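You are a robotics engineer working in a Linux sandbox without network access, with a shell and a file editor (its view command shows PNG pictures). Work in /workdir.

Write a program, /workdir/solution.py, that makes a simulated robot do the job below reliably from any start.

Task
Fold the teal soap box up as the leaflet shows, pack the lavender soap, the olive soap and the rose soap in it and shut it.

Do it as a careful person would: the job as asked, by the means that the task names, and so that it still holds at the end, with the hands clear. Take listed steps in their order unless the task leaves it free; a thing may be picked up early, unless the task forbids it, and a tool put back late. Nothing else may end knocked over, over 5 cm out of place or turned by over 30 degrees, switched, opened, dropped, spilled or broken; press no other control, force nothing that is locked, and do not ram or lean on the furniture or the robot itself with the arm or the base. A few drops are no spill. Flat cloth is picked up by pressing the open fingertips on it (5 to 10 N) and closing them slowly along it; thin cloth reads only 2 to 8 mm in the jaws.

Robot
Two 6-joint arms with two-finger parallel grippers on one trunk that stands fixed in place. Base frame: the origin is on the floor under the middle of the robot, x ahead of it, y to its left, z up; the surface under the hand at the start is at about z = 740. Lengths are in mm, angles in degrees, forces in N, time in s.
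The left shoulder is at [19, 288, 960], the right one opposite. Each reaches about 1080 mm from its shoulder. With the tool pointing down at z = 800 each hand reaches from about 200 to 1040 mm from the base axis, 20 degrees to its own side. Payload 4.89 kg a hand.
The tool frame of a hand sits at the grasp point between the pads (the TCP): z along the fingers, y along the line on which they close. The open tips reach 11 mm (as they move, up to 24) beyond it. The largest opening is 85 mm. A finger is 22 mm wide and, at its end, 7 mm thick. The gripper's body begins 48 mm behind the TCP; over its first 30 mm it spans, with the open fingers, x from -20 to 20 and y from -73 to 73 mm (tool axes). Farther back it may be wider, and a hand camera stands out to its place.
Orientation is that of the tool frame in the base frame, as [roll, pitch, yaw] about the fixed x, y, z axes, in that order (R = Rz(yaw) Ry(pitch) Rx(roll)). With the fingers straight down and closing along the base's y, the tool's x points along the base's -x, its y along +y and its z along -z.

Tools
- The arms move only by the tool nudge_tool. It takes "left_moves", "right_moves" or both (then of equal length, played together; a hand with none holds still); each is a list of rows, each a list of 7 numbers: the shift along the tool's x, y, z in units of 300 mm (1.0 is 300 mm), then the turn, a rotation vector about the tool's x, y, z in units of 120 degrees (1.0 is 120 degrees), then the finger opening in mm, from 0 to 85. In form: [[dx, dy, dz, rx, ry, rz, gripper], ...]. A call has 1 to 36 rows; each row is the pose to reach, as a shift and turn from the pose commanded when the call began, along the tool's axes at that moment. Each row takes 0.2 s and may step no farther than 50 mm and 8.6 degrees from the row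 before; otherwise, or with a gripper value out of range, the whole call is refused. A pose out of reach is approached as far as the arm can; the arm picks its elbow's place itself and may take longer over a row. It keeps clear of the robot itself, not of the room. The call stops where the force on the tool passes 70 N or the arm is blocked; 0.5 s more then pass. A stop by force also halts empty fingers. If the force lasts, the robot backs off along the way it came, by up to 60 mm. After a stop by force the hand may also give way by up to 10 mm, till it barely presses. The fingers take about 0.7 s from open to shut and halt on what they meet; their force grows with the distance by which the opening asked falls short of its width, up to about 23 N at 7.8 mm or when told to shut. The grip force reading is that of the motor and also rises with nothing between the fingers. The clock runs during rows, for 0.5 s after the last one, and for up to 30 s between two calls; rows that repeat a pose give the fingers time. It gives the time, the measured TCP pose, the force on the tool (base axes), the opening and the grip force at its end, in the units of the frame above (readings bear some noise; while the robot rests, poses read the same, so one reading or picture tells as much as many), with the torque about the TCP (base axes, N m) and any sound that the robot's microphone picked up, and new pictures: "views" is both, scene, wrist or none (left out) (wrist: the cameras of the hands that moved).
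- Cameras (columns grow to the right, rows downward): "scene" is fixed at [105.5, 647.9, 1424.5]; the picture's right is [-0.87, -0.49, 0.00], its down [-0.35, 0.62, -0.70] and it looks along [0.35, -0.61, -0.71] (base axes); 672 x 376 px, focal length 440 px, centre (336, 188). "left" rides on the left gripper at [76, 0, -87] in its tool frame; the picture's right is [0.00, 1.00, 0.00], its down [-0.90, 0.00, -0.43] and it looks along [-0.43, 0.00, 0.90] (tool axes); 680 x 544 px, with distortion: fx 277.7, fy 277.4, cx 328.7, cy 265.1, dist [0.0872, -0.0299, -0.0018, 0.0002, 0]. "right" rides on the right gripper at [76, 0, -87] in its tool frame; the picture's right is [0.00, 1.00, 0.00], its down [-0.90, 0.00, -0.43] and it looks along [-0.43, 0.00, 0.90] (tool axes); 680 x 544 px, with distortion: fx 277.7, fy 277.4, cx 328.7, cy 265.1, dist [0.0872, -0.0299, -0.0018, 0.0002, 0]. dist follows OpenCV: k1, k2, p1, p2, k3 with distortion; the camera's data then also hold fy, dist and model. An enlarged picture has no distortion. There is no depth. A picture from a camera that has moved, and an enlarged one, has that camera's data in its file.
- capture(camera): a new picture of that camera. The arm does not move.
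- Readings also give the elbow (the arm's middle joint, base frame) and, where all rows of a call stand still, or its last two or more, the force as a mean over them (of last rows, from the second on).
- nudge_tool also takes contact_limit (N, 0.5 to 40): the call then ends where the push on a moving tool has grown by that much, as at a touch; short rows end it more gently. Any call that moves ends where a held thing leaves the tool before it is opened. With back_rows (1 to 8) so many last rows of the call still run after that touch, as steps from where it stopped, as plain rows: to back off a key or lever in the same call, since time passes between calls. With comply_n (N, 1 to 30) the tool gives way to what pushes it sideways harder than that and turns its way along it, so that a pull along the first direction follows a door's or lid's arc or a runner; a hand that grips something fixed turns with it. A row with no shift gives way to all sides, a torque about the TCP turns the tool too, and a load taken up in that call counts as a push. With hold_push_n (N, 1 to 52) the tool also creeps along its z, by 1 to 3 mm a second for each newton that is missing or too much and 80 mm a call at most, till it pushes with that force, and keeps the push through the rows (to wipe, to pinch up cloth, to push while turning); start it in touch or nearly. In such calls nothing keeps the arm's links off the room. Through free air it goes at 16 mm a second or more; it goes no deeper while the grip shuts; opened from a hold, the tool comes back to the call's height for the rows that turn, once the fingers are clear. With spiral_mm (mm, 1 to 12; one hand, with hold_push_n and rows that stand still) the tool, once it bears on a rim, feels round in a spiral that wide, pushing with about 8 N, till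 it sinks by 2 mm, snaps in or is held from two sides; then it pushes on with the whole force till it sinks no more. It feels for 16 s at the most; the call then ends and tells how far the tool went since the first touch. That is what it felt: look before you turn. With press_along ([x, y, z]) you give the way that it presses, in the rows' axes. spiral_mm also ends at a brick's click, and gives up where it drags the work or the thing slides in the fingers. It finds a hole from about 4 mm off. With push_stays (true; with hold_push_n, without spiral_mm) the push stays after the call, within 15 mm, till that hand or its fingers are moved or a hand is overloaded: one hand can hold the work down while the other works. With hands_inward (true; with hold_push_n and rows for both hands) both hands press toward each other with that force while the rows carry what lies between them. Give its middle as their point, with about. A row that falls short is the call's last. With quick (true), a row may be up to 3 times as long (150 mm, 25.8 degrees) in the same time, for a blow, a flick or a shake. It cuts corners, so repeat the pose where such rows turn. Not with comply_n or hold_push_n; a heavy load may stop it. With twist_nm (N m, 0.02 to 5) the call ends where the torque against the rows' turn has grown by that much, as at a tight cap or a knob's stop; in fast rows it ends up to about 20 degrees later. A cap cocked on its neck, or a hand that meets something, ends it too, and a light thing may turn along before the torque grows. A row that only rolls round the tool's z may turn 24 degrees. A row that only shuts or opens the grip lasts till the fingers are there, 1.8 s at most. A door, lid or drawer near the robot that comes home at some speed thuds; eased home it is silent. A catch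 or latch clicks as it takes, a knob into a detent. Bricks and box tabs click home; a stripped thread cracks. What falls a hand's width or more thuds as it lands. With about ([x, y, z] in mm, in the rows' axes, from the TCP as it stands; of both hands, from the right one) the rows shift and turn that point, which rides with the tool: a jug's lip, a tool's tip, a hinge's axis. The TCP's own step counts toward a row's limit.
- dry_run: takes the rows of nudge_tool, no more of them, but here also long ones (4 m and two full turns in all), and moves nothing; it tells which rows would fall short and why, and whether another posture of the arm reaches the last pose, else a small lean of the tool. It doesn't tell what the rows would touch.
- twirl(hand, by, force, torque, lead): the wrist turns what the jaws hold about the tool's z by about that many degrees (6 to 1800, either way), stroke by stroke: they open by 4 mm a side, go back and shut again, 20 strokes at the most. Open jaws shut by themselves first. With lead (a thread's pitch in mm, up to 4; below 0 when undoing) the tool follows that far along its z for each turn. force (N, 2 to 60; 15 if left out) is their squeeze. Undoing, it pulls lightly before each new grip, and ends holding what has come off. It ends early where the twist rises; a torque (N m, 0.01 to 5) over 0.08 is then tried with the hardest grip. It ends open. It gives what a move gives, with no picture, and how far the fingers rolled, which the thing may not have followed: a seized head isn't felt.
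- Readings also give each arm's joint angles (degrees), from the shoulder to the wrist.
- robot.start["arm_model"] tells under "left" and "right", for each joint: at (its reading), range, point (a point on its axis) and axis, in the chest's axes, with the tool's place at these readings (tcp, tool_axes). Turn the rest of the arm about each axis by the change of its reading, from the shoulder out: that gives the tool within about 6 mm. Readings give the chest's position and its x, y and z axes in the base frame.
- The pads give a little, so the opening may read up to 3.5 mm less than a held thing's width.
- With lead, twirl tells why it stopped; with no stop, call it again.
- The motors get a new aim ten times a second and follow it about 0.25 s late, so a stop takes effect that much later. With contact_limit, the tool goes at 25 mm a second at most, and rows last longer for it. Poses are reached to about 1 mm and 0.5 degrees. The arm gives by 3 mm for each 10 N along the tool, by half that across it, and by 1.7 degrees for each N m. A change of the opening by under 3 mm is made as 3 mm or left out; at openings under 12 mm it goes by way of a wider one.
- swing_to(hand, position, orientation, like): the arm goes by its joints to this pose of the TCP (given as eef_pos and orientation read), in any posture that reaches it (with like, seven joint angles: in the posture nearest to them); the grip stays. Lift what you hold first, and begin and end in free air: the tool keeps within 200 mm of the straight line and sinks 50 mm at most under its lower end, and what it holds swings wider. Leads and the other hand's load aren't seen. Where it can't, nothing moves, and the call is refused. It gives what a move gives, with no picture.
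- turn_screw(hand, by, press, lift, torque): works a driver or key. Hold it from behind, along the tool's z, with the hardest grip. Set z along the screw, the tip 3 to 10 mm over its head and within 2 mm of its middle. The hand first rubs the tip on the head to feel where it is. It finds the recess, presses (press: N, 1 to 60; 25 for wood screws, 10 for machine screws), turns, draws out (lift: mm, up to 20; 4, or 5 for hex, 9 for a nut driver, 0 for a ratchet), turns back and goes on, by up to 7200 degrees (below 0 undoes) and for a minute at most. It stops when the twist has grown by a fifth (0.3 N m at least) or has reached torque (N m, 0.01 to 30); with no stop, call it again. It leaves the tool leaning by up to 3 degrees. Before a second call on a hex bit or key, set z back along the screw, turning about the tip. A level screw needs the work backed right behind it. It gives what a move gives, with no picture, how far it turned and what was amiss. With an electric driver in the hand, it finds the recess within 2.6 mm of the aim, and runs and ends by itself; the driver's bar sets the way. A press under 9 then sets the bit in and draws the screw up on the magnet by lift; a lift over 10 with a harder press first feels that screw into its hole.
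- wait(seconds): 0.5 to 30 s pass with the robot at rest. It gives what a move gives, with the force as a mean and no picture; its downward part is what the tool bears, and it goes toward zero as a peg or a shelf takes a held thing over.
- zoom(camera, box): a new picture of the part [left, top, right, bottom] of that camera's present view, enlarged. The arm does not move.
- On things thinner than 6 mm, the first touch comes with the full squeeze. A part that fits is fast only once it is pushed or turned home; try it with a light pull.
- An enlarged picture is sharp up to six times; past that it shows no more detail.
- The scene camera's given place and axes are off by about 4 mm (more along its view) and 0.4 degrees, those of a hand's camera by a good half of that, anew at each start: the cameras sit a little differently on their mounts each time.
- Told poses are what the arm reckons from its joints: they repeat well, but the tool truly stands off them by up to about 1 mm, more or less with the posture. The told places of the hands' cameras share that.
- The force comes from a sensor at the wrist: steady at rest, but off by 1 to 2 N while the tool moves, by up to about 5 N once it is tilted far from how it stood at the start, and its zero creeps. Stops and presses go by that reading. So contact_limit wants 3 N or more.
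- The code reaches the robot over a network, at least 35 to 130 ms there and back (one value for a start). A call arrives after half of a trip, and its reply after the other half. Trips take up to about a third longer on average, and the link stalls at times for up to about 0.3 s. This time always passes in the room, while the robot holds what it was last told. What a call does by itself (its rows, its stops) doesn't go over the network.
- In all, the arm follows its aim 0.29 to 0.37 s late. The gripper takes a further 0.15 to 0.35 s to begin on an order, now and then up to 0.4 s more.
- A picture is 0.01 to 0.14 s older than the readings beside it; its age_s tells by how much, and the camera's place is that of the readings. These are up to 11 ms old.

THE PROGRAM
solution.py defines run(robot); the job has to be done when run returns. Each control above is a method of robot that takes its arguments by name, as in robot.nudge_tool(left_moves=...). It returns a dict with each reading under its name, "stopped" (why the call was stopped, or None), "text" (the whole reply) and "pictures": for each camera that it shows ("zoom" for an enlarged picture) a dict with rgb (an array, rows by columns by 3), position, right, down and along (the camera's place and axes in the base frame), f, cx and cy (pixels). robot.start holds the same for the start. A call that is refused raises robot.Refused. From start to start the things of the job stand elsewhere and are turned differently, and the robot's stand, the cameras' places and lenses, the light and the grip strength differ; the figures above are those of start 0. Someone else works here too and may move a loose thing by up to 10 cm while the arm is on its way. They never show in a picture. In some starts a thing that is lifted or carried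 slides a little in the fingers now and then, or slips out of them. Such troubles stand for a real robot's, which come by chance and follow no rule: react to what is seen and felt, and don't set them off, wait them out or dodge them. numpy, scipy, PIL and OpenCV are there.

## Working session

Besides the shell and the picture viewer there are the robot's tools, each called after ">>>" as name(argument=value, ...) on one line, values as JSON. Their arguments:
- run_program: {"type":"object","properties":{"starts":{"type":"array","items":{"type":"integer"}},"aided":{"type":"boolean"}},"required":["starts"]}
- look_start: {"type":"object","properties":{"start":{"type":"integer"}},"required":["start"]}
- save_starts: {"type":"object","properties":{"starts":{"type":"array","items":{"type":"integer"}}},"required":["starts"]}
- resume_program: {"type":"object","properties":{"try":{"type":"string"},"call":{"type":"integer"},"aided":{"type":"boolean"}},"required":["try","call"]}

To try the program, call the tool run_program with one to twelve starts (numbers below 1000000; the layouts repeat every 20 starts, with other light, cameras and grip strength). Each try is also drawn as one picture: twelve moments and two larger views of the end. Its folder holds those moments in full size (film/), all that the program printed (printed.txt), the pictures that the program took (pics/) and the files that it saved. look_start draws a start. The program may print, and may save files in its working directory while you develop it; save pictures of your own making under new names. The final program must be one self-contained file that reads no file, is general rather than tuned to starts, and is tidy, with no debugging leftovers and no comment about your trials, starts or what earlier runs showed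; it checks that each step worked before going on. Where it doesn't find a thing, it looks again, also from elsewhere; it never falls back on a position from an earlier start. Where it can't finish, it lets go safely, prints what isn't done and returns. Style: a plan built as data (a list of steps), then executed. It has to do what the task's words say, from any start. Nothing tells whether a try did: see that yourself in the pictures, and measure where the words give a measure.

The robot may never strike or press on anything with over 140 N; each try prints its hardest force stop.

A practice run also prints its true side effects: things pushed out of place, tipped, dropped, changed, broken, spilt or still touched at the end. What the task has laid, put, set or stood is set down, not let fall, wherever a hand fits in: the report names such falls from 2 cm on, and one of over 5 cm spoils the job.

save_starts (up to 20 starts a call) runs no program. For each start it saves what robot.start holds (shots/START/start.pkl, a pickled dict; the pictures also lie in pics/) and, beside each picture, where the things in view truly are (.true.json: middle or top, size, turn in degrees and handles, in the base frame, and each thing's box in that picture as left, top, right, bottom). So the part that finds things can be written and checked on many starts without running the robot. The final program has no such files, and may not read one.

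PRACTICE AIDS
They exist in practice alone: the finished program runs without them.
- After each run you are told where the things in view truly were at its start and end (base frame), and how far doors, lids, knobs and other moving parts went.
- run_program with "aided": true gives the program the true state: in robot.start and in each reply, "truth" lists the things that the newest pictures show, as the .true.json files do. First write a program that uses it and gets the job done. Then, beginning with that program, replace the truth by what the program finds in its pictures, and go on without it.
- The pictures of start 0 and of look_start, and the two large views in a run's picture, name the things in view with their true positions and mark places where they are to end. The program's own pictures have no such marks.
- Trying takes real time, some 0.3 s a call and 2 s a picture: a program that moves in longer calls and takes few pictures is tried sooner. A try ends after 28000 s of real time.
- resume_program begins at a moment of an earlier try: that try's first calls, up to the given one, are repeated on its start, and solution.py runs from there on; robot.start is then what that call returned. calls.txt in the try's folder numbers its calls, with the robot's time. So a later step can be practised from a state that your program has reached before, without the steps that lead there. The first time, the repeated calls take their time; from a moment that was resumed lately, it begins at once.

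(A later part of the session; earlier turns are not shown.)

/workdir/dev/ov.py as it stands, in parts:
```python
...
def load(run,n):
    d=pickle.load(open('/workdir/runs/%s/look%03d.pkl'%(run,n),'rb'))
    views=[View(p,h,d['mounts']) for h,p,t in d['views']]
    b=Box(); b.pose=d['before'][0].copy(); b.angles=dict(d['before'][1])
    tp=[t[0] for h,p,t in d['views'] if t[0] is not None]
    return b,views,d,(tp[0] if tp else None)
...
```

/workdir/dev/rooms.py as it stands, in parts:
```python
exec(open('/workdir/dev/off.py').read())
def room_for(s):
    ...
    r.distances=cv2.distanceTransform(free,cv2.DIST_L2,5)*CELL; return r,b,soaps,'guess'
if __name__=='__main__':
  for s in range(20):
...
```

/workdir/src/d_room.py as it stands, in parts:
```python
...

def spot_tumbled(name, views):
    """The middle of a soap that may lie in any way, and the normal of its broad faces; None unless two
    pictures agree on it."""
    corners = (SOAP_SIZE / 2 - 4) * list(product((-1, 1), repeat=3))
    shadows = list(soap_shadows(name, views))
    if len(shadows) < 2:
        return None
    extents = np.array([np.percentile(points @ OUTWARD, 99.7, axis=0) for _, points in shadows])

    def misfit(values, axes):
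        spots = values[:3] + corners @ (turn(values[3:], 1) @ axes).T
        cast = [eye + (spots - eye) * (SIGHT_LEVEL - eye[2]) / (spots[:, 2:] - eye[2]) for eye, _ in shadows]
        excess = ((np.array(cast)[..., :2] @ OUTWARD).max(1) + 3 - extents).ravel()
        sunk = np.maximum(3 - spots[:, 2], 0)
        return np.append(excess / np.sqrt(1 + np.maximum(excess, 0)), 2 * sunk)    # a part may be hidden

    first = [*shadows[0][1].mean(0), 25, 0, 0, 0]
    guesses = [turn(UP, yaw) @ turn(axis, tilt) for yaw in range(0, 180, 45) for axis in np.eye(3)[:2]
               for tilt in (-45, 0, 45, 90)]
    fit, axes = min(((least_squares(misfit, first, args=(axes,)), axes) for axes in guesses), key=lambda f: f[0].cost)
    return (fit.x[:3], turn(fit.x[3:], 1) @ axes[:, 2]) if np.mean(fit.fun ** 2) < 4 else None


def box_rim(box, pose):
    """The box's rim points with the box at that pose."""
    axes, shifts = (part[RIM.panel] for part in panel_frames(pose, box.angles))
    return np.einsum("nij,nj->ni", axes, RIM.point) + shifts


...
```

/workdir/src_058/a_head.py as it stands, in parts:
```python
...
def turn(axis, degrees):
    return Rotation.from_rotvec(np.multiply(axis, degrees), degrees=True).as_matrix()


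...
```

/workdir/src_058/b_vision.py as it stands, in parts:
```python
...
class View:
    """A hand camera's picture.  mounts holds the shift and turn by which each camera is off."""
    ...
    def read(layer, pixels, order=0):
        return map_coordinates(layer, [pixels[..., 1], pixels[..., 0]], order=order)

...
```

>>> run_program(starts=[125,128,132,136,137,139,138,120], aided=true)

```text
start 125: the program ran to its end; ended at 2099 s after 1103 calls; force stops 0; side effects: olive soap was let fall 4 cm into its place; rose soap was let fall 2 cm into its place; picture: runs/063_start125/film.png
truly, at the start (base frame, mm): teal soap box middle [533.0, 91.0, 741.0], turned 6.0 degrees; lavender soap middle [431.0, -232.0, 749.0], turned 89.0 degrees; teal soap box inside top [533.0, 93.0, 743.0], turned 6.0 degrees; olive soap middle [475.0, -116.0, 749.0], turned -18.0 degrees; rose soap middle [525.0, -255.0, 749.0], turned 43.0 degrees; teal soap box right back ear middle [647.0, 197.0, 741.0], turned to 0.0 degrees (shut 90.0, open 0.0); teal soap box right lid wing middle [627.0, 288.0, 741.0], turned to 0.0 degrees (shut 90.0, open 0.0); teal soap box right side middle [657.0, 104.0, 741.0], turned to 0.0 degrees (shut 90.0, open 0.0); teal soap box back wall middle [524.0, 185.0, 741.0], turned to -0.0 degrees (shut 90.0, open 0.0); box leaflet middle [860.0, 64.0, 873.0], turned -104.0 degrees; teal soap box lid middle [514.0, 274.0, 741.0], turned to 0.0 degrees (shut 90.0, open 0.0); teal soap box right front ear middle [667.0, 8.0, 741.0], turned to -0.0 degrees (shut 90.0, open 0.0); teal soap box lid flap middle [506.0, 358.0, 741.0], turned to 0.0 degrees (shut 90.0, open 0.0); teal soap box inner wall middle [549.0, -53.0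, 741.0], turned to 0.0 degrees (shut 90.0, open 0.0); teal soap box front wall middle [543.0, -2.0, 741.0], turned to -0.0 degrees (shut 90.0, open 0.0); teal soap box wall top middle [546.0, -28.0, 741.0], turned to -0.0 degrees (shut 90.0, open 0.0)
truly, at the end (base frame, mm): teal soap box middle [561.0, 133.0, 741.0], turned -2.0 degrees; lavender soap middle [502.0, 139.0, 752.0], turned -92.0 degrees; teal soap box inside top [561.0, 135.0, 743.0], turned -2.0 degrees; olive soap middle [551.0, 83.0, 781.0], turned -61.0 degrees; rose soap middle [626.0, 91.0, 774.0], turned 88.0 degrees; teal soap box lid flap middle [570.0, 338.0, 876.0], turned to 51.0 degrees (shut 90.0, open 0.0); teal soap box wall top middle [558.0, 64.0, 787.0], turned to 87.4 degrees (shut 90.0, open 0.0); teal soap box front wall middle [558.0, 61.0, 764.0], turned to 89.3 degrees (shut 90.0, open 0.0); teal soap box lid middle [568.0, 289.0, 815.0], turned to 0.3 degrees (shut 90.0, open 0.0); teal soap box inner wall middle [558.0, 68.0, 765.0], turned to 91.7 degrees (shut 90.0, open 0.0); teal soap box right lid wing middle [664.0, 276.0, 829.0], turned to 90.8 degrees (shut 90.0, open 0.0); teal soap box left lid wing middle [470.0, 284.0, 829.0], turned to 89.5 degrees (shut 90.0, open 0.0); teal soap box right side middle [663.0, 129.0, 764.0], turned to 89.0 degrees (shut 90.0, open 0.0); teal soap box left side middle [460.0, 137.0, 764.0], turned to 89.7 degrees (shut 90.0, open 0.0); teal soap box back wall middle [565.0, 222.0, 756.0], turned to 40.7 degrees (shut 90.0, open 0.0); teal soap box right back ear middle [640.0, 198.0, 764.0], turned to 89.4 degrees (shut 90.0, open 0.0)
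truly, parts that move: teal soap box right back ear turns from 90 (shut) to 0 (open) degrees: 0 at the start, -23.5 to 155.9 on the way, 89.4 at the end; teal soap box right lid wing turns from 90 (shut) to 0 (open) degrees: 0 at the start, -0.3 to 154.8 on the way, 90.8 at the end; teal soap box right side turns from 90 (shut) to 0 (open) degrees: 0 at the start, 0 to 144.5 on the way, 89 at the end; teal soap box back wall turns from 90 (shut) to 0 (open) degrees: -0 at the start, -0 to 90.6 on the way, 40.7 at the end; teal soap box lid turns from 90 (shut) to 0 (open) degrees: 0 at the start, -1.6 to 14.8 on the way, 0.3 at the end; teal soap box right front ear turns from 90 (shut) to 0 (open) degrees: -0 at the start, -23.5 to 154.2 on the way, 89.6 at the end; teal soap box lid flap turns from 90 (shut) to 0 (open) degrees: 0 at the start, 0 to 89.1 on the way, 51 at the end; teal soap box inner wall turns from 90 (shut) to 0 (open) degrees: 0 at the start, 0 to 107.5 on the way, 91.7 at the end
pack the olive soap: the olive soap is not seen to lie flat anywhere
pack the olive soap: the olive soap is not seen to lie flat anywhere
pack the olive soap: the olive soap is not seen to lie flat anywhere
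pack the olive soap: the olive soap is not seen to lie flat anywhere
pack the rose soap: the rose soap is not seen to lie flat anywhere
pack the rose soap: the rose soap is not seen to lie flat anywhere
pack the rose soap: the rose soap is not seen to lie flat anywhere
pack the rose soap: the rose soap is not seen to lie flat anywhere
see that all soaps lie in their places: the olive soap is not seen to lie flat anywhere
see that all soaps lie in their places: the olive soap is not seen to lie flat anywhere
see that all soaps lie in their places: the olive soap is not seen to lie flat anywhere
see that all soaps lie in their places: the olive soap is not seen to lie flat anywhere

start 128: the program ran to its end; ended at 1138 s after 464 calls; force stops 0; side effects: none; picture: runs/063_start128/film.png
truly, at the start (base frame, mm): teal soap box middle [512.0, 172.0, 741.0], turned 28.0 degrees; lavender soap middle [558.0, -86.0, 749.0], turned 15.0 degrees; teal soap box inside top [511.0, 173.0, 743.0], turned 28.0 degrees; olive soap middle [424.0, -76.0, 749.0], turned -166.0 degrees; rose soap middle [559.0, -295.0, 749.0], turned 110.0 degrees; teal soap box right side middle [622.0, 230.0, 741.0], turned to 0.0 degrees (shut 90.0, open 0.0); teal soap box right front ear middle [667.0, 144.0, 741.0], turned to -0.0 degrees (shut 90.0, open 0.0); teal soap box right back ear middle [578.0, 313.0, 741.0], turned to 0.0 degrees (shut 90.0, open 0.0); teal soap box front wall middle [556.0, 89.0, 741.0], turned to -0.0 degrees (shut 90.0, open 0.0); teal soap box back wall middle [468.0, 255.0, 741.0], turned to -0.0 degrees (shut 90.0, open 0.0); teal soap box wall top middle [568.0, 66.0, 741.0], turned to -0.0 degrees (shut 90.0, open 0.0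); teal soap box inner wall middle [580.0, 43.0, 741.0], turned to -0.0 degrees (shut 90.0, open 0.0); teal soap box right lid wing middle [526.0, 390.0, 741.0], turned to 0.0 degrees (shut 90.0, open 0.0); teal soap box lid middle [427.0, 334.0, 741.0], turned to -0.0 degrees (shut 90.0, open 0.0); box leaflet middle [901.0, 92.0, 873.0], turned -108.0 degrees; teal soap box left side middle [402.0, 114.0, 741.0], turned to 0.0 degrees (shut 90.0, open 0.0)
truly, at the end (base frame, mm): teal soap box wall top middle [532.0, 104.0, 787.0], turned to 88.9 degrees (shut 90.0, open 0.0); teal soap box front wall middle [531.0, 101.0, 764.0], turned to 89.3 degrees (shut 90.0, open 0.0); teal soap box lid flap middle [532.0, 112.0, 767.0], turned to 86.2 degrees (shut 90.0, open 0.0); teal soap box inner wall middle [532.0, 108.0, 765.0], turned to 90.2 degrees (shut 90.0, open 0.0); teal soap box lid middle [538.0, 179.0, 786.0], turned to 93.3 degrees (shut 90.0, open 0.0); teal soap box right lid wing middle [634.0, 169.0, 769.0], turned to 91.5 degrees (shut 90.0, open 0.0); teal soap box right side middle [638.0, 164.0, 764.0], turned to 89.5 degrees (shut 90.0, open 0.0); teal soap box left side middle [436.0, 180.0, 764.0], turned to 90.4 degrees (shut 90.0, open 0.0); teal soap box back wall middle [543.0, 245.0, 764.0], turned to 87.2 degrees (shut 90.0, open 0.0); box leaflet middle [901.0, 92.0, 873.0], turned -108.0 degrees
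truly, parts that move: teal soap box right side turns from 90 (shut) to 0 (open) degrees: 0 at the start, 0 to 146.5 on the way, 89.5 at the end; teal soap box right front ear turns from 90 (shut) to 0 (open) degrees: -0 at the start, -27.9 to 154.8 on the way, 89.6 at the end; teal soap box right back ear turns from 90 (shut) to 0 (open) degrees: 0 at the start, -27.9 to 155.6 on the way, 89.4 at the end; teal soap box front wall turns from 90 (shut) to 0 (open) degrees: -0 at the start, -0 to 90.7 on the way, 89.3 at the end; teal soap box back wall turns from 90 (shut) to 0 (open) degrees: -0 at the start, -0.3 to 90.6 on the way, 87.2 at the end; teal soap box wall top turns from 90 (shut) to 0 (open) degrees: -0 at the start, -0 to 98.4 on the way, 88.9 at the end; teal soap box inner wall turns from 90 (shut) to 0 (open) degrees: -0 at the start, -0 to 109 on the way, 90.2 at the end; teal soap box right lid wing turns from 90 (shut) to 0 (open) degrees: 0 at the start, -0.4 to 153.7 on the way, 91.5 at the end

start 132: the program ran to its end; ended at 1771 s after 913 calls; force stops 0; side effects: wr gift olive was dropped, not set down; olive soap was let fall 5 cm into its place; picture: runs/063_start132/film.png
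truly, at the start (base frame, mm): teal soap box middle [521.0, 120.0, 741.0], turned 9.0 degrees; lavender soap middle [380.0, -107.0, 749.0], turned -105.0 degrees; teal soap box inside top [521.0, 122.0, 743.0], turned 9.0 degrees; olive soap middle [593.0, -227.0, 749.0], turned 177.0 degrees; rose soap middle [671.0, -65.0, 749.0], turned -109.0 degrees; teal soap box right lid wing middle [605.0, 322.0, 741.0], turned to 0.0 degrees (shut 90.0, open 0.0); teal soap box right back ear middle [629.0, 232.0, 741.0], turned to 0.0 degrees (shut 90.0, open 0.0); teal soap box lid middle [493.0, 301.0, 741.0], turned to -0.0 degrees (shut 90.0, open 0.0); teal soap box right side middle [644.0, 140.0, 741.0], turned to 0.0 degrees (shut 90.0, open 0.0); teal soap box lid flap middle [479.0, 385.0, 741.0], turned to 0.0 degrees (shut 90.0, open 0.0); box leaflet middle [825.0, 84.0, 873.0], turned -91.0 degrees; teal soap box back wall middle [506.0, 213.0, 741.0], turned to -0.0 degrees (shut 90.0, open 0.0); teal soap box inner wall middle [544.0, -23.0, 741.0], turned to 0.0 degrees (shut 90.0, open 0.0); teal soap box wall top middle [540.0, 2.0, 741.0], turned to -0.0 degrees (shut 90.0, open 0.0); teal soap box front wall middle [536.0, 27.0, 741.0], turned to -0.0 degrees (shut 90.0, open 0.0); teal soap box right front ear middle [659.0, 44.0, 741.0], turned to -0.0 degrees (shut 90.0, open 0.0)
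truly, at the end (base frame, mm): teal soap box middle [508.0, 122.0, 741.0], turned -7.0 degrees; lavender soap middle [449.0, 131.0, 752.0], turned 82.0 degrees; teal soap box inside top [508.0, 124.0, 743.0], turned -7.0 degrees; olive soap middle [514.0, 85.0, 773.0], turned 83.0 degrees; rose soap middle [565.0, 117.0, 752.0], turned 82.0 degrees; teal soap box lid flap middle [534.0, 327.0, 875.0], turned to 51.6 degrees (shut 90.0, open 0.0); teal soap box wall top middle [499.0, 54.0, 787.0], turned to 85.6 degrees (shut 90.0, open 0.0); teal soap box lid middle [528.0, 277.0, 814.0], turned to 0.2 degrees (shut 90.0, open 0.0); teal soap box front wall middle [499.0, 51.0, 764.0], turned to 89.3 degrees (shut 90.0, open 0.0); teal soap box inner wall middle [500.0, 58.0, 765.0], turned to 93.5 degrees (shut 90.0, open 0.0); teal soap box left lid wing middle [432.0, 281.0, 829.0], turned to 95.0 degrees (shut 90.0, open 0.0); teal soap box right lid wing middle [623.0, 256.0, 829.0], turned to 91.1 degrees (shut 90.0, open 0.0); teal soap box left side middle [407.0, 135.0, 764.0], turned to 89.8 degrees (shut 90.0, open 0.0); teal soap box right side middle [609.0, 109.0, 764.0], turned to 89.0 degrees (shut 90.0, open 0.0); teal soap box back wall middle [519.0, 210.0, 756.0], turned to 40.3 degrees (shut 90.0, open 0.0); teal soap box right back ear middle [593.0, 181.0, 764.0], turned to 87.5 degrees (shut 90.0, open 0.0)
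truly, parts that move: teal soap box right lid wing turns from 90 (shut) to 0 (open) degrees: 0 at the start, 0 to 153 on the way, 91.1 at the end; teal soap box right back ear turns from 90 (shut) to 0 (open) degrees: 0 at the start, -30.9 to 154.4 on the way, 87.5 at the end; teal soap box lid turns from 90 (shut) to 0 (open) degrees: -0 at the start, -0.2 to 14.4 on the way, 0.2 at the end; teal soap box right side turns from 90 (shut) to 0 (open) degrees: 0 at the start, 0 to 147.3 on the way, 89 at the end; teal soap box lid flap turns from 90 (shut) to 0 (open) degrees: 0 at the start, 0 to 89.1 on the way, 51.6 at the end; teal soap box back wall turns from 90 (shut) to 0 (open) degrees: -0 at the start, -0 to 90.6 on the way, 40.3 at the end; teal soap box inner wall turns from 90 (shut) to 0 (open) degrees: 0 at the start, 0 to 108.7 on the way, 93.5 at the end; teal soap box wall top turns from 90 (shut) to 0 (open) degrees: -0 at the start, -0 to 97.5 on the way, 85.6 at the end
pack the olive soap: the olive soap is not seen to lie flat anywhere
pack the olive soap: the olive soap is not seen to lie flat anywhere
pack the olive soap: the olive soap is not seen to lie flat anywhere
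pack the olive soap: the olive soap is not seen to lie flat anywhere
see that all soaps lie in their places: the olive soap is not seen to lie flat anywhere
see that all soaps lie in their places: the olive soap is not seen to lie flat anywhere
see that all soaps lie in their places: the olive soap is not seen to lie flat anywhere
see that all soaps lie in their places: the olive soap is not seen to lie flat anywhere

start 136: the program ran to its end; ended at 1333 s after 556 calls; force stops 0; side effects: none; picture: runs/063_start136/film.png
truly, at the start (base frame, mm): teal soap box middle [512.0, 34.0, 741.0], turned -4.0 degrees; lavender soap middle [417.0, -161.0, 749.0], turned 152.0 degrees; teal soap box inside top [512.0, 36.0, 743.0], turned -4.0 degrees; olive soap middle [522.0, -198.0, 749.0], turned -16.0 degrees; rose soap middle [554.0, -286.0, 749.0], turned 61.0 degrees; teal soap box right back ear middle [642.0, 118.0, 741.0], turned to 0.0 degrees (shut 90.0, open 0.0); teal soap box right lid wing middle [639.0, 211.0, 741.0], turned to 0.0 degrees (shut 90.0, open 0.0); teal soap box back wall middle [518.0, 128.0, 741.0], turned to -0.0 degrees (shut 90.0, open 0.0); teal soap box lid middle [525.0, 217.0, 741.0], turned to -0.0 degrees (shut 90.0, open 0.0); box leaflet middle [832.0, 43.0, 873.0], turned -85.0 degrees; teal soap box right side middle [635.0, 25.0, 741.0], turned to 0.0 degrees (shut 90.0, open 0.0); teal soap box lid flap middle [531.0, 301.0, 741.0], turned to 0.0 degrees (shut 90.0, open 0.0); teal soap box left lid wing middle [411.0, 228.0, 741.0], turned to 0.0 degrees (shut 90.0, open 0.0); teal soap box right front ear middle [628.0, -72.0, 741.0], turned to -0.0 degrees (shut 90.0, open 0.0); teal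 soap box left back ear middle [395.0, 136.0, 741.0], turned to 0.0 degrees (shut 90.0, open 0.0); teal soap box inner wall middle [501.0, -111.0, 741.0], turned to 0.0 degrees (shut 90.0, open 0.0)
truly, at the end (base frame, mm): teal soap box wall top middle [513.0, 5.0, 787.0], turned to 87.5 degrees (shut 90.0, open 0.0); teal soap box front wall middle [513.0, 2.0, 764.0], turned to 89.3 degrees (shut 90.0, open 0.0); teal soap box lid flap middle [515.0, 14.0, 767.0], turned to 86.2 degrees (shut 90.0, open 0.0); teal soap box inner wall middle [514.0, 9.0, 765.0], turned to 91.5 degrees (shut 90.0, open 0.0); teal soap box lid middle [527.0, 80.0, 786.0], turned to 93.4 degrees (shut 90.0, open 0.0); teal soap box right lid wing middle [622.0, 59.0, 769.0], turned to 91.0 degrees (shut 90.0, open 0.0); teal soap box left lid wing middle [432.0, 95.0, 769.0], turned to 92.7 degrees (shut 90.0, open 0.0); teal soap box right side middle [626.0, 54.0, 764.0], turned to 89.8 degrees (shut 90.0, open 0.0); teal soap box left side middle [427.0, 92.0, 764.0], turned to 90.5 degrees (shut 90.0, open 0.0); teal soap box back wall middle [540.0, 144.0, 764.0], turned to 87.2 degrees (shut 90.0, open 0.0); box leaflet middle [832.0, 43.0, 873.0], turned -85.0 degrees
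truly, parts that move: teal soap box right back ear turns from 90 (shut) to 0 (open) degrees: 0 at the start, -27.9 to 153.9 on the way, 89.4 at the end; teal soap box right lid wing turns from 90 (shut) to 0 (open) degrees: 0 at the start, -0.4 to 160.1 on the way, 91 at the end; teal soap box back wall turns from 90 (shut) to 0 (open) degrees: -0 at the start, -0 to 90.6 on the way, 87.2 at the end; teal soap box lid turns from 90 (shut) to 0 (open) degrees: -0 at the start, -0.9 to 93.4 on the way, 93.4 at the end; teal soap box right side turns from 90 (shut) to 0 (open) degrees: 0 at the start, 0 to 146.5 on the way, 89.8 at the end; teal soap box lid flap turns from 90 (shut) to 0 (open) degrees: 0 at the start, 0 to 104.3 on the way, 86.2 at the end; teal soap box left lid wing turns from 90 (shut) to 0 (open) degrees: 0 at the start, 0 to 155.9 on the way, 92.7 at the end; teal soap box right front ear turns from 90 (shut) to 0 (open) degrees: -0 at the start, -27.9 to 153.7 on the way, 89.6 at the end

start 137: the program ran to its end; ended at 1147 s after 478 calls; force stops 0; side effects: none; picture: runs/063_start137/film.png
truly, at the start (base frame, mm): teal soap box middle [518.0, 233.0, 741.0], turned 30.0 degrees; lavender soap middle [309.0, 4.0, 749.0], turned 69.0 degrees; teal soap box inside top [517.0, 234.0, 743.0], turned 30.0 degrees; olive soap middle [361.0, -124.0, 749.0], turned 139.0 degrees; rose soap middle [566.0, -22.0, 749.0], turned -113.0 degrees; teal soap box right back ear middle [577.0, 376.0, 741.0], turned to 0.0 degrees (shut 90.0, open 0.0); teal soap box right side middle [625.0, 296.0, 741.0], turned to 0.0 degrees (shut 90.0, open 0.0); teal soap box right lid wing middle [522.0, 451.0, 741.0], turned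 to 0.0 degrees (shut 90.0, open 0.0); teal soap box right front ear middle [674.0, 212.0, 741.0], turned to -0.0 degrees (shut 90.0, open 0.0); box leaflet middle [819.0, 154.0, 873.0], turned -78.0 degrees; teal soap box back wall middle [470.0, 314.0, 741.0], turned to -0.0 degrees (shut 90.0, open 0.0); teal soap box lid middle [425.0, 391.0, 741.0], turned to -0.0 degrees (shut 90.0, open 0.0); teal soap box left front ear middle [460.0, 87.0, 741.0], turned to -0.0 degrees (shut 90.0, open 0.0); teal soap box inner wall middle [591.0, 107.0, 741.0], turned to 0.0 degrees (shut 90.0, open 0.0); teal soap box front wall middle [565.0, 152.0, 741.0], turned to -0.0 degrees (shut 90.0, open 0.0); teal soap box wall top middle [578.0, 129.0, 741.0], turned to -0.0 degrees (shut 90.0, open 0.0)
truly, at the end (base frame, mm): teal soap box wall top middle [475.0, 142.0, 787.0], turned to 90.3 degrees (shut 90.0, open 0.0); teal soap box front wall middle [474.0, 139.0, 764.0], turned to 89.3 degrees (shut 90.0, open 0.0); teal soap box lid flap middle [476.0, 151.0, 767.0], turned to 86.4 degrees (shut 90.0, open 0.0); teal soap box inner wall middle [475.0, 146.0, 764.0], turned to 88.8 degrees (shut 90.0, open 0.0); teal soap box lid middle [484.0, 217.0, 786.0], turned to 93.2 degrees (shut 90.0, open 0.0); teal soap box left lid wing middle [388.0, 227.0, 769.0], turned to 91.9 degrees (shut 90.0, open 0.0); teal soap box right side middle [584.0, 197.0, 764.0], turned to 89.3 degrees (shut 90.0, open 0.0); teal soap box left side middle [383.0, 223.0, 764.0], turned to 90.4 degrees (shut 90.0, open 0.0); teal soap box back wall middle [493.0, 282.0, 764.0], turned to 87.2 degrees (shut 90.0, open 0.0); box leaflet middle [819.0, 154.0, 873.0], turned -78.0 degrees
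truly, parts that move: teal soap box right back ear turns from 90 (shut) to 0 (open) degrees: 0 at the start, -27.9 to 153.8 on the way, 89.3 at the end; teal soap box right side turns from 90 (shut) to 0 (open) degrees: 0 at the start, 0 to 146.3 on the way, 89.3 at the end; teal soap box right lid wing turns from 90 (shut) to 0 (open) degrees: 0 at the start, 0 to 155.9 on the way, 92.7 at the end; teal soap box right front ear turns from 90 (shut) to 0 (open) degrees: -0 at the start, -27.9 to 154.5 on the way, 89.6 at the end; teal soap box back wall turns from 90 (shut) to 0 (open) degrees: -0 at the start, -0.3 to 90.6 on the way, 87.2 at the end; teal soap box lid turns from 90 (shut) to 0 (open) degrees: -0 at the start, -0.4 to 93.2 on the way, 93.2 at the end; teal soap box left front ear turns from 90 (shut) to 0 (open) degrees: -0 at the start, -40.3 to 155.6 on the way, 89.6 at the end; teal soap box inner wall turns from 90 (shut) to 0 (open) degrees: 0 at the start, 0 to 109.4 on the way, 88.8 at the end

start 139: the program ran to its end; ended at 1196 s after 495 calls; force stops 0; side effects: none; picture: runs/063_start139/film.png
truly, at the start (base frame, mm): teal soap box middle [449.0, 138.0, 741.0], turned 19.0 degrees; lavender soap middle [373.0, -92.0, 749.0], turned 35.0 degrees; teal soap box inside top [449.0, 140.0, 743.0], turned 19.0 degrees; olive soap middle [479.0, -172.0, 749.0], turned 138.0 degrees; rose soap middle [599.0, -229.0, 749.0], turned 71.0 degrees; teal soap box right front ear middle [598.0, 87.0, 741.0], turned to -0.0 degrees (shut 90.0, open 0.0); teal soap box right side middle [567.0, 178.0, 741.0], turned to 0.0 degrees (shut 90.0, open 0.0); box leaflet middle [789.0, 78.0, 873.0], turned -95.0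 degrees; teal soap box front wall middle [480.0, 49.0, 741.0], turned to -0.0 degrees (shut 90.0, open 0.0); teal soap box wall top middle [488.0, 24.0, 741.0], turned to -0.0 degrees (shut 90.0, open 0.0); teal soap box right back ear middle [536.0, 267.0, 741.0], turned to 0.0 degrees (shut 90.0, open 0.0); teal soap box inner wall middle [496.0, 0.0, 741.0], turned to 0.0 degrees (shut 90.0, open 0.0); teal soap box back wall middle [418.0, 227.0, 741.0], turned to -0.0 degrees (shut 90.0, open 0.0); teal soap box right lid wing middle [496.0, 351.0, 741.0], turned to 0.0 degrees (shut 90.0, open 0.0); teal soap box left front ear middle [363.0, 6.0, 741.0], turned to -0.0 degrees (shut 90.0, open 0.0); teal soap box left side middle [332.0, 98.0, 741.0], turned to 0.0 degrees (shut 90.0, open 0.0)
truly, at the end (base frame, mm): teal soap box wall top middle [473.0, 88.0, 787.0], turned to 87.8 degrees (shut 90.0, open 0.0); teal soap box front wall middle [472.0, 85.0, 764.0], turned to 89.3 degrees (shut 90.0, open 0.0); teal soap box lid flap middle [475.0, 97.0, 767.0], turned to 86.4 degrees (shut 90.0, open 0.0); teal soap box inner wall middle [474.0, 92.0, 765.0], turned to 91.3 degrees (shut 90.0, open 0.0); teal soap box lid middle [487.0, 163.0, 786.0], turned to 93.2 degrees (shut 90.0, open 0.0); teal soap box left lid wing middle [391.0, 177.0, 769.0], turned to 92.3 degrees (shut 90.0, open 0.0); teal soap box right side middle [585.0, 138.0, 764.0], turned to 89.2 degrees (shut 90.0, open 0.0); teal soap box left side middle [385.0, 174.0, 764.0], turned to 90.2 degrees (shut 90.0, open 0.0); teal soap box back wall middle [498.0, 227.0, 764.0], turned to 87.2 degrees (shut 90.0, open 0.0); box leaflet middle [789.0, 78.0, 873.0], turned -95.0 degrees
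truly, parts that move: teal soap box right front ear turns from 90 (shut) to 0 (open) degrees: -0 at the start, -27.9 to 155.6 on the way, 89.6 at the end; teal soap box right side turns from 90 (shut) to 0 (open) degrees: 0 at the start, 0 to 146.6 on the way, 89.2 at the end; teal soap box front wall turns from 90 (shut) to 0 (open) degrees: -0 at the start, -0 to 90.7 on the way, 89.3 at the end; teal soap box wall top turns from 90 (shut) to 0 (open) degrees: -0 at the start, -0 to 97.6 on the way, 87.8 at the end; teal soap box right back ear turns from 90 (shut) to 0 (open) degrees: 0 at the start, -27.9 to 155.5 on the way, 89.4 at the end; teal soap box inner wall turns from 90 (shut) to 0 (open) degrees: 0 at the start, 0 to 106.3 on the way, 91.3 at the end; teal soap box back wall turns from 90 (shut) to 0 (open) degrees: -0 at the start, -0.3 to 90.6 on the way, 87.2 at the end; teal soap box right lid wing turns from 90 (shut) to 0 (open) degrees: 0 at the start, -0.1 to 155.6 on the way, 92.3 at the end

start 138: the program ran to its end; ended at 2235 s after 1087 calls; force stops 0; side effects: none; picture: runs/063_start138/film.png
truly, at the start (base frame, mm): teal soap box middle [414.0, 82.0, 741.0], turned -7.0 degrees; lavender soap middle [592.0, -183.0, 749.0], turned -20.0 degrees; teal soap box inside top [414.0, 84.0, 743.0], turned -7.0 degrees; olive soap middle [508.0, -263.0, 749.0], turned -166.0 degrees; rose soap middle [339.0, -178.0, 749.0], turned -153.0 degrees; box leaflet middle [743.0, 143.0, 873.0], turned -100.0 degrees; teal soap box right back ear middle [549.0, 159.0, 741.0], turned to 0.0 degrees (shut 90.0, open 0.0); teal soap box right lid wing middle [550.0, 252.0, 741.0], turned to 0.0 degrees (shut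 90.0, open 0.0); teal soap box right side middle [537.0, 66.0, 741.0], turned to 0.0 degrees (shut 90.0, open 0.0); teal soap box lid middle [437.0, 264.0, 741.0], turned to -0.0 degrees (shut 90.0, open 0.0); teal soap box back wall middle [426.0, 176.0, 741.0], turned to -0.0 degrees (shut 90.0, open 0.0); teal soap box lid flap middle [447.0, 348.0, 741.0], turned to 0.0 degrees (shut 90.0, open 0.0); teal soap box right front ear middle [525.0, -30.0, 741.0], turned to -0.0 degrees (shut 90.0, open 0.0); teal soap box front wall middle [402.0, -12.0, 741.0], turned to -0.0 degrees (shut 90.0, open 0.0); teal soap box left lid wing middle [324.0, 281.0, 741.0], turned to 0.0 degrees (shut 90.0, open 0.0); teal soap box wall top middle [399.0, -37.0, 741.0], turned to -0.0 degrees (shut 90.0, open 0.0)
truly, at the end (base frame, mm): teal soap box middle [488.0, 173.0, 741.0], turned -3.0 degrees; lavender soap middle [431.0, 177.0, 752.0], turned 86.0 degrees; teal soap box inside top [488.0, 174.0, 743.0], turned -3.0 degrees; olive soap middle [488.0, 172.0, 752.0], turned -94.0 degrees; rose soap middle [538.0, 67.0, 771.0], turned -93.0 degrees; teal soap box lid flap middle [500.0, 378.0, 876.0], turned to 51.6 degrees (shut 90.0, open 0.0); teal soap box wall top middle [484.0, 104.0, 787.0], turned to 88.4 degrees (shut 90.0, open 0.0); teal soap box lid middle [497.0, 329.0, 814.0], turned to -0.0 degrees (shut 90.0, open 0.0); teal soap box front wall middle [484.0, 101.0, 764.0], turned to 89.4 degrees (shut 90.0, open 0.0); teal soap box inner wall middle [484.0, 108.0, 765.0], turned to 90.7 degrees (shut 90.0, open 0.0); teal soap box right lid wing middle [590.0, 314.0, 829.0], turned to 102.9 degrees (shut 90.0, open 0.0); teal soap box left lid wing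 middle [401.0, 325.0, 829.0], turned to 93.1 degrees (shut 90.0, open 0.0); teal soap box right side middle [589.0, 167.0, 764.0], turned to 89.7 degrees (shut 90.0, open 0.0); teal soap box left side middle [387.0, 179.0, 764.0], turned to 90.6 degrees (shut 90.0, open 0.0); teal soap box back wall middle [493.0, 261.0, 756.0], turned to 40.8 degrees (shut 90.0, open 0.0); teal soap box right back ear middle [568.0, 236.0, 764.0], turned to 90.4 degrees (shut 90.0, open 0.0)
truly, parts that move: teal soap box right back ear turns from 90 (shut) to 0 (open) degrees: 0 at the start, -27.9 to 155.2 on the way, 90.4 at the end; teal soap box right lid wing turns from 90 (shut) to 0 (open) degrees: 0 at the start, 0 to 172 on the way, 102.9 at the end; teal soap box right side turns from 90 (shut) to 0 (open) degrees: 0 at the start, 0 to 146.5 on the way, 89.7 at the end; teal soap box lid turns from 90 (shut) to 0 (open) degrees: -0 at the start, -0.2 to 14.6 on the way, -0 at the end; teal soap box back wall turns from 90 (shut) to 0 (open) degrees: -0 at the start, -0 to 90.6 on the way, 40.8 at the end; teal soap box lid flap turns from 90 (shut) to 0 (open) degrees: 0 at the start, 0 to 89.2 on the way, 51.6 at the end; teal soap box right front ear turns from 90 (shut) to 0 (open) degrees: -0 at the start, -27.9 to 152.3 on the way, 89.6 at the end; teal soap box front wall turns from 90 (shut) to 0 (open) degrees: -0 at the start, -0 to 90.6 on the way, 89.4 at the end
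fold the near wing in: a move ended early (out of reach)
pack the rose soap: the rose soap is not seen to lie flat anywhere
pack the rose soap: the rose soap is not seen to lie flat anywhere
pack the rose soap: the rose soap is not seen to lie flat anywhere
pack the rose soap: the rose soap is not seen to lie flat anywhere
see that all soaps lie in their places: the rose soap is not seen to lie flat anywhere
see that all soaps lie in their places: the rose soap is not seen to lie flat anywhere
see that all soaps lie in their places: the rose soap is not seen to lie flat anywhere
see that all soaps lie in their places: the rose soap is not seen to lie flat anywhere

start 120: the program ran to its end; ended at 2035 s after 1049 calls; force stops 0; side effects: wr gift rose was dropped, not set down; rose soap was let fall 5 cm into its place; picture: runs/063_start120/film.png
truly, at the start (base frame, mm): teal soap box middle [487.0, 75.0, 741.0], turned 23.0 degrees; lavender soap middle [477.0, -227.0, 749.0], turned 165.0 degrees; teal soap box inside top [486.0, 77.0, 743.0], turned 23.0 degrees; olive soap middle [619.0, -219.0, 749.0], turned 57.0 degrees; rose soap middle [568.0, -321.0, 749.0], turned 32.0 degrees; box leaflet middle [797.0, 81.0, 873.0], turned -85.0 degrees; teal soap box right side middle [601.0, 123.0, 741.0], turned to 0.0 degrees (shut 90.0, open 0.0); teal soap box right front ear middle [638.0, 34.0, 741.0], turned to -0.0 degrees (shut 90.0, open 0.0); teal soap box right back ear middle [565.0, 209.0, 741.0], turned to 0.0 degrees (shut 90.0, open 0.0); teal soap box front wall middle [523.0, -12.0, 741.0], turned to -0.0 degrees (shut 90.0, open 0.0); teal soap box back wall middle [450.0, 162.0, 741.0], turned to -0.0 degrees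 (shut 90.0, open 0.0); teal soap box wall top middle [533.0, -36.0, 741.0], turned to -0.0 degrees (shut 90.0, open 0.0); teal soap box inner wall middle [543.0, -59.0, 741.0], turned to 0.0 degrees (shut 90.0, open 0.0); teal soap box right lid wing middle [520.0, 291.0, 741.0], turned to 0.0 degrees (shut 90.0, open 0.0); teal soap box lid middle [416.0, 244.0, 741.0], turned to 0.0 degrees (shut 90.0, open 0.0); teal soap box left side middle [372.0, 27.0, 741.0], turned to 0.0 degrees (shut 90.0, open 0.0)
truly, at the end (base frame, mm): teal soap box middle [503.0, 92.0, 741.0], turned -9.0 degrees; lavender soap middle [445.0, 104.0, 752.0], turned 81.0 degrees; teal soap box inside top [504.0, 94.0, 743.0], turned -9.0 degrees; olive soap middle [503.0, 96.0, 752.0], turned -98.0 degrees; rose soap middle [564.0, 45.0, 774.0], turned 81.0 degrees; teal soap box lid flap middle [535.0, 296.0, 875.0], turned to 51.8 degrees (shut 90.0, open 0.0); teal soap box wall top middle [493.0, 25.0, 787.0], turned to 88.5 degrees (shut 90.0, open 0.0); teal soap box lid middle [527.0, 247.0, 814.0], turned to -0.0 degrees (shut 90.0, open 0.0); teal soap box front wall middle [492.0, 21.0, 764.0], turned to 89.3 degrees (shut 90.0, open 0.0); teal soap box inner wall middle [493.0, 28.0, 765.0], turned to 90.6 degrees (shut 90.0, open 0.0); teal soap box left lid wing middle [431.0, 253.0, 829.0], turned to 94.0 degrees (shut 90.0, open 0.0); teal soap box right lid wing middle [622.0, 223.0, 829.0], turned to 90.2 degrees (shut 90.0, open 0.0); teal soap box right side middle [604.0, 77.0, 764.0], turned to 89.3 degrees (shut 90.0, open 0.0); teal soap box left side middle [403.0, 108.0, 764.0], turned to 90.2 degrees (shut 90.0, open 0.0); teal soap box back wall middle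 [517.0, 180.0, 756.0], turned to 40.6 degrees (shut 90.0, open 0.0); teal soap box left back ear middle [439.0, 173.0, 764.0], turned to 87.2 degrees (shut 90.0, open 0.0)
truly, parts that move: teal soap box right side turns from 90 (shut) to 0 (open) degrees: 0 at the start, 0 to 146.5 on the way, 89.3 at the end; teal soap box right front ear turns from 90 (shut) to 0 (open) degrees: -0 at the start, -27.9 to 153.8 on the way, 89.6 at the end; teal soap box right back ear turns from 90 (shut) to 0 (open) degrees: 0 at the start, -27.9 to 155.1 on the way, 90.7 at the end; teal soap box front wall turns from 90 (shut) to 0 (open) degrees: -0 at the start, -0 to 90.8 on the way, 89.3 at the end; teal soap box back wall turns from 90 (shut) to 0 (open) degrees: -0 at the start, -0 to 90.6 on the way, 40.6 at the end; teal soap box wall top turns from 90 (shut) to 0 (open) degrees: -0 at the start, -0 to 98.2 on the way, 88.5 at the end; teal soap box inner wall turns from 90 (shut) to 0 (open) degrees: 0 at the start, 0 to 109.1 on the way, 90.6 at the end; teal soap box right lid wing turns from 90 (shut) to 0 (open) degrees: 0 at the start, -0.2 to 153.9 on the way, 90.2 at the end
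pack the rose soap: the rose soap is not seen to lie flat anywhere
pack the rose soap: the rose soap is not seen to lie flat anywhere
pack the rose soap: the rose soap is not seen to lie flat anywhere
pack the rose soap: the rose soap is not seen to lie flat anywhere
see that all soaps lie in their places: the rose soap is not seen to lie flat anywhere
see that all soaps lie in their places: the rose soap is not seen to lie flat anywhere
see that all soaps lie in their places: the rose soap is not seen to lie flat anywhere
see that all soaps lie in their places: the rose soap is not seen to lie flat anywhere
```

```bash
cd /workdir
for s in 125 132 138 120; do echo == $s; grep -n -A400 "^DROP" runs/063_start$s/log.txt | grep -E "DROP|TRUE|touch|TROUBLE" | cut -c1-110 | awk '{k=$0; sub(/^[0-9]+[-:]/,"",k); if(!(k in seen)){seen[k]=1; print k}}' | head -12; done; grep -B8 -A8 "TROUBLE a move" runs/063_start138/log.txt | cut -c1-260
```

```text
== 125
DROP lavender [-38.6 -78.1  21.7]
   TRUE ([542.0, -25.0, 749.0], 180) 
   touch [542.9 -24.4   8.3] [ -0.    0.2 100. ] [ -13.3 -159.1   76.7] [  0.  -20.6] [ 0.1 -6.4 18.9]
DROP olive [ -5.6 -66.9  22. ]
   TRUE ([551.0, 83.0, 781.0], 60) NONE
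TROUBLE the olive soap is not seen to lie flat anywhere
DROP rose [ 66.4 -67.3 -18. ]
   TRUE ([626.0, 65.0, 798.0], 3) 
   touch [626.   64.8  59.1] [-6.7 -3.5 99.7] [ 66.5 -66.8   7.9] [ 0. 52.] [ 0.4  7.2 67.1]
   TRUE ([626.0, 91.0, 774.0], 47) NONE
TROUBLE the rose soap is not seen to lie flat anywhere
   TRUE ([551.0, 83.0, 781.0], 59) NONE
== 132
DROP lavender [-73.5 -60.5  -0.4]
   TRUE ([431.0, 129.0, 752.0], 180) 
   touch [430.6 128.3  15.2] [ 17.1   2.9 -98.5] [-77.3  -5.7 -70.4] [ 0.  28.6] [ 0.3  7.3 21.5]
DROP olive [ 19.6 -46.6  20.6]
   TRUE ([515.0, 87.0, 773.0], 43) NONE
TROUBLE the olive soap is not seen to lie flat anywhere
DROP rose [ 71.8 -88.8  13.4]
   TRUE ([604.0, -5.0, 749.0], 180) 
   touch [602.8  -5.9  11.5] [  2.6   1.3 100. ] [ 110.4 -117.     8.8] [  0. -52.] [ 0.5 -6.6 18.7]
   TRUE ([515.0, 87.0, 773.0], 42) 
   touch [514.6  86.6  32.1] [ 7.1 68.  72.9] [ 11.  -36.2  16.3] [ 0.  46.2] [ 0.3  7.1 46.4]
   touch [514.6  86.2  32.4] [ 7.8 67.9 73. ] [ 11.1 -36.5  16.3] [ 0.  46.6] [ 1.1  7.2 46.1]
== 138
DROP lavender [-49.2 -71.2  23.5]
   TRUE ([448.0, 63.0, 774.0], 90) 
   touch [452.1  63.   37.4] [11.3 99.2  5.4] [ -25.8 -102.1   -0. ] [  0.  -51.9] [ 0.4 -7.1 67.2]
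   TRUE [] 
   touch [446.6  46.1  15.8] [ 2.8 26.5 96.4] [ -29.4 -119.6    8.1] [  0. -52.] [-0.1 -6.9 18.2]
DROP olive [ 11.8 -91.3   2.9]
   TRUE ([473.0, 47.0, 749.0], 0) 
   touch [473.5  45.9  14.6] [ 2.3 21.8 97.6] [  -2.8 -117.5    4.7] [  0. -52.] [ 0.2 -7.2 18.2]
DROP rose [ 70.1 -67.   11. ]
   TRUE ([549.0, 88.0, 798.0], 2) 
   touch [549.8  86.3  58.6] [ -2.1  -0.3 100. ] [ 68.9 -68.9 -11.8] [  0. -52.] [-0.5 -6.9 66. ]
   TRUE ([536.0, 61.0, 772.0], 49) 
== 120
DROP lavender [-54.6 -37.8 -13.9]
   TRUE ([453.0, 79.0, 752.0], 0) 
   touch [453.   81.6  18.1] [ 1.6 28.9 95.7] [-49.2 -22.6  17.9] [ 0.  32.4] [ 0.3  7.4 21.6]
DROP olive [ -6.6 -58.   10. ]
   TRUE ([492.0, 108.0, 752.0], 180) 
   touch [492.5 108.4  15.6] [ 2.6  6.5 99.8] [-13.    8.1  63.2] [  0.  -21.6] [ 0.6 -7.  21.6]
DROP rose [ 72.7 -37.5  12.8]
   TRUE ([567.0, 59.0, 773.0], 44) 
   touch [568.5  59.3  33.2] [-11.6  70.   70.5] [ 68.1 -31.9  18.4] [ 0.  42.2] [ 0.1  7.4 43.6]
   TRUE ([568.0, 56.0, 774.0], 45) 
   touch [569.4  56.1  33.6] [-9.  72.9 67.9] [ 69.2 -34.6  18.7] [ 0.  45.1] [ 0.1  7.2 45.1]
   TRUE ([568.0, 55.0, 774.0], 45) NONE
    squeezed 14.5 l[ 88.  170.5 110.7] F[13.4  9.4  3.6] r[ -2.6 -14.3   5.9] F[-9.8 -0.4 43.2] {'fw': 102.2, 'lid': None, 'flap': 1.4, 'bw': 47.2} [434. 131.]
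  L44 0.94 fw=68/0.0 
    squeezed 11.2 l[ 86.5 171.  110.6] F[14.1  9.4  3.8] r[  0.  -16.    5.9] F[-12.2  -0.1  43.7] {'fw': 104.4, 'lid': None, 'flap': 1.4, 'bw': 47.4} [430. 132.]
  L45 0.95 fw=69/0.0 
    squeezed 6.5 l[ 82.3 169.5 106.2] F[ 7.5  3.3 -2.1] r[  2.4 -16.    5.9] F[-11.1   1.5  43.2] {'fw': 172.0, 'lid': -0.1, 'flap': 1.3, 'bw': 46.6} [430. 132.]
  L46 0.93 fw=104/0.0 
14 fold_wing t724.5
   text: ["left hand out of reach, approached as far as the arm can: row 16 (row 16: the arm would meet the robot's body; short by 3.0 mm and 2.0 degrees)"]
TROUBLE a move ended early (out of reach)
   slid left [488. 160.  -6.] 2.7 [ 0.2  0.8 -0.8]
   got [487.  160.2  -6.1] [0.]
    grip 2.7 l[-127.   171.6   94.8] F[-0.2  3.9  0. ] r[  0.4 -15.1   6. ] F[-7.3 -5.7 41.7] {'nw': -1.1, 'lid': None, 'flap': None, 'bw': 43.5} [487. 161.]
    bent 2.7 l[-83.8 151.6 115.5] F[-1.3  3.2 -0.1] r[  0.6 -14.9   6. ] F[-6.7 -5.1 41.4] {'nw': 114.6, 'lid': 0.2, 'flap': 1.3, 'bw': 43.6} [487. 162.]
  L55 0.95 nw=68/0.0 
    squeezed 13.9 l[-82.5 171.  103.6] F[-3.9  3.2 -0.9] r[  0.3 -15.2   5.9] F[-4.6 -3.5 41. ] {'nw': 156.3, 'lid': 0.3, 'flap': 1.3, 'bw': 43.6} [488. 162.]
  L56 0.92 nw=95/0.0 
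15 crease_flap t843.8
```

```bash
cd /workdir; cat dev/off.py; cat > dev/tum.py <<'E'
import sys,glob,pickle,re
exec(open('/workdir/dev/off.py').read())
np.set_printoptions(precision=1,suppress=True,linewidth=200)
src=open('/workdir/src/d_room.py').read()
src=src[src.index('def spot_tumbled'):src.index('def box_rim')]
src=re.sub(r'\n    return \(fit.*','\n    return fit, turn(fit.x[3:], 1) @ axes, shadows',src)
exec(src.replace('def spot_tumbled','def st'))
from multiprocessing import Pool
def one(f):
    name,vs,mounts,t=pickle.load(open(f,'rb'))
    views=[View(l,h,mounts) for h,l in vs]
    r=st(name,views)
    if r is None: return f,None
    fit,axes,sh=r
    c=np.array(t[0]['centre'])-(0,0,740) if t else np.zeros(3)
    per=(fit.fun[:24*len(sh)].reshape(len(sh),24)**2).mean(1)
    return f[-19:],name[0],fit.x[:3]-c,t and t[0]['tilt'],round(np.degrees(np.arccos(abs(axes[2,2])))),'%.1f'%np.mean(fit.fun**2),per
if __name__=='__main__':
    fs=[];seen=set()
    for f in sorted(glob.glob('/workdir/runs/06[1-9]*/tum*.pkl')):
        name,vs,m,t=pickle.load(open(f,'rb'))
        k=(f.split('/')[-2][4:],name,t and tuple(np.round(np.array(t[0]['centre'])/12)) or 0)
        if k not in seen: seen.add(k); fs.append(f)
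    for r in Pool(4).map(one,fs): print(*r)
E
python3 dev/tum.py
```

```text
import sys,pickle,time,glob,os; sys.path.insert(0,'/workdir/dev')
exec(''.join(open(f).read() for f in sorted(glob.glob('/workdir/src/[a-d]_*.py'))))
from lay import truth,boxpose,rect
np.set_printoptions(precision=2,suppress=True,linewidth=200)
start101/tum008.pkl l [-0.7  0.1  4.1] 0 8 2.4 [3.  6.2 1.  0.9 1.6]
start101/tum020.pkl o [-0.6 -1.6  1. ] 180 2 0.4 [0.9 0.2 0.5 0.2]
start101/tum032.pkl r [-0.3 -1.7  0.8] 90 89 1.4 [5.3 0.8 0.3 0.4 0.4]
start101/tum037.pkl r [-0.4 -0.7  2. ] 90 88 2.0 [4.2 4.4 0.4 0.7 1.1]
start101/tum042.pkl r [ 0.3 -1.   2.4] 90 87 2.0 [4.6 3.9 0.3 0.8 1.2]
start101/tum198.pkl r [-0.2 -1.9  3. ] 90 88 1.7 [3.7 3.6 0.4 0.8 0.5]
start101/tum010.pkl r [-0.6 -0.6  2.5] 180 4 1.3 [0.9 3.5 0.7 1.  0.7]
start120/tum058.pkl l [0.  2.6 6.1] 0 17 1.7 [3.4 3.8 0.5 0.2 1. ]
start120/tum070.pkl o [0.5 0.4 3.6] 180 4 0.6 [1.1 0.3 0.5 0.6 0.5]
start120/tum082.pkl r [1.5 0.3 0.2] 44 45 2.3 [9.6 1.8 0.5 0.3 0.2]
start120/tum131.pkl r [ 1.  -0.4 -1.4] 44 46 5.0 [22.8  2.5  0.5  0.4  0.3]
start125/tum056.pkl l [ 0.9  0.6 -0.7] 180 0 0.6 [1.  0.5 0.6 0.6]
start125/tum068.pkl o [0.9 2.3 3.2] 60 48 6.9 [24.5  5.2  2.4  2.4  2.2]
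start125/tum205.pkl r [ 0.  -0.2  1.1] 3 4 0.5 [1.7 0.2 0.2 0.2]
start125/tum210.pkl r [ 1.4 -0.5  0.9] 47 49 5.0 [24.   1.5  0.5  0.4  0.4]
start128/tum056.pkl l [1.  0.6 3.2] 180 2 1.2 [2.  2.8 0.4 0.7 0.7]
start128/tum068.pkl o [1.7 0.  1.1] 180 3 0.3 [0.6 0.3 0.2 0.2]
start128/tum080.pkl r [596.9  13.7  10.5] [] 3 0.2 [0.3 0.3 0.2 0.2]
start132/tum056.pkl l [-0.4 -0.7  3.2] 180 10 2.2 [2.6 3.9 1.1 2.1 2.2]
start132/tum068.pkl o [-0.7 -0.9 -0.4] 43 44 4.9 [23.   1.4  0.7  0.5  0.7]
start132/tum197.pkl r [-1.2 -0.9  2.5] 180 2 0.2 [0.2 0.2 0.2 0.2]
start136/tum057.pkl l [455.  -56.    8.5] [] 0 0.7 [1.3 0.5 0.5 0.7]
start136/tum075.pkl o [ 0.4 -1.5  6.2] 90 88 1.2 [1.  1.5 1.4 1.3]
start136/tum080.pkl o [455.  -44.6  10.3] [] 1 0.4 [0.7 0.4 0.2 0.3]
start136/tum098.pkl r [ 0.5 -1.   4.1] 90 89 0.9 [0.6 0.7 2.  0.8]
start136/tum103.pkl r [-0.7 -0.5  3.1] 180 2 0.4 [0.6 0.3 0.4 0.4]
start137/tum056.pkl l [-1.1 -1.   4. ] 180 9 1.4 [1.1 4.  0.4 1.  0.9]
start137/tum068.pkl o [481.6  76.7  11.7] [] 5 0.5 [1.1 0.3 0.5 0.4]
start137/tum073.pkl o [-0.8 -1.2  2.3] 180 5 0.6 [1.5 0.3 0.4 0.4]
start137/tum085.pkl r [-0.9 -0.9  2.2] 0 5 2.1 [1.  7.8 0.7 0.9 0.7]
start138/tum067.pkl l [4.1 0.  3.4] 90 87 3.1 [7.  1.4 0.9 4.2]
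start138/tum072.pkl l [446.6  46.1  15.8] [] 15 0.7 [0.5 1.  0.3 1.2]
start138/tum084.pkl o [ 0.5 -1.1  5.6] 0 13 0.6 [0.2 0.9 0.3 1.2]
start138/tum096.pkl r [ 0.8 -1.7  0.6] 2 1 0.5 [1.  0.4 0.3 0.4]
start138/tum101.pkl r [ 0.7 -1.8  0.8] 49 52 0.2 [0.4 0.2 0.1 0.2]
start138/tum256.pkl r [ 1.4 -1.7  0.7] 46 47 0.3 [0.3 0.4 0.2 0.2]
start139/tum056.pkl l [1.5 0.9 1.4] 90 90 3.8 [7.4 2.  1.2 6. ]
start139/tum061.pkl l [453.2  31.6   8.3] [] 0 0.7 [1.3 0.5 0.6 0.6]
/workdir/runs/063_start139/tum073.pkl None
start139/tum094.pkl r [0.4 0.4 1.6] 180 3 0.3 [0.6 0.3 0.3 0.2]
```

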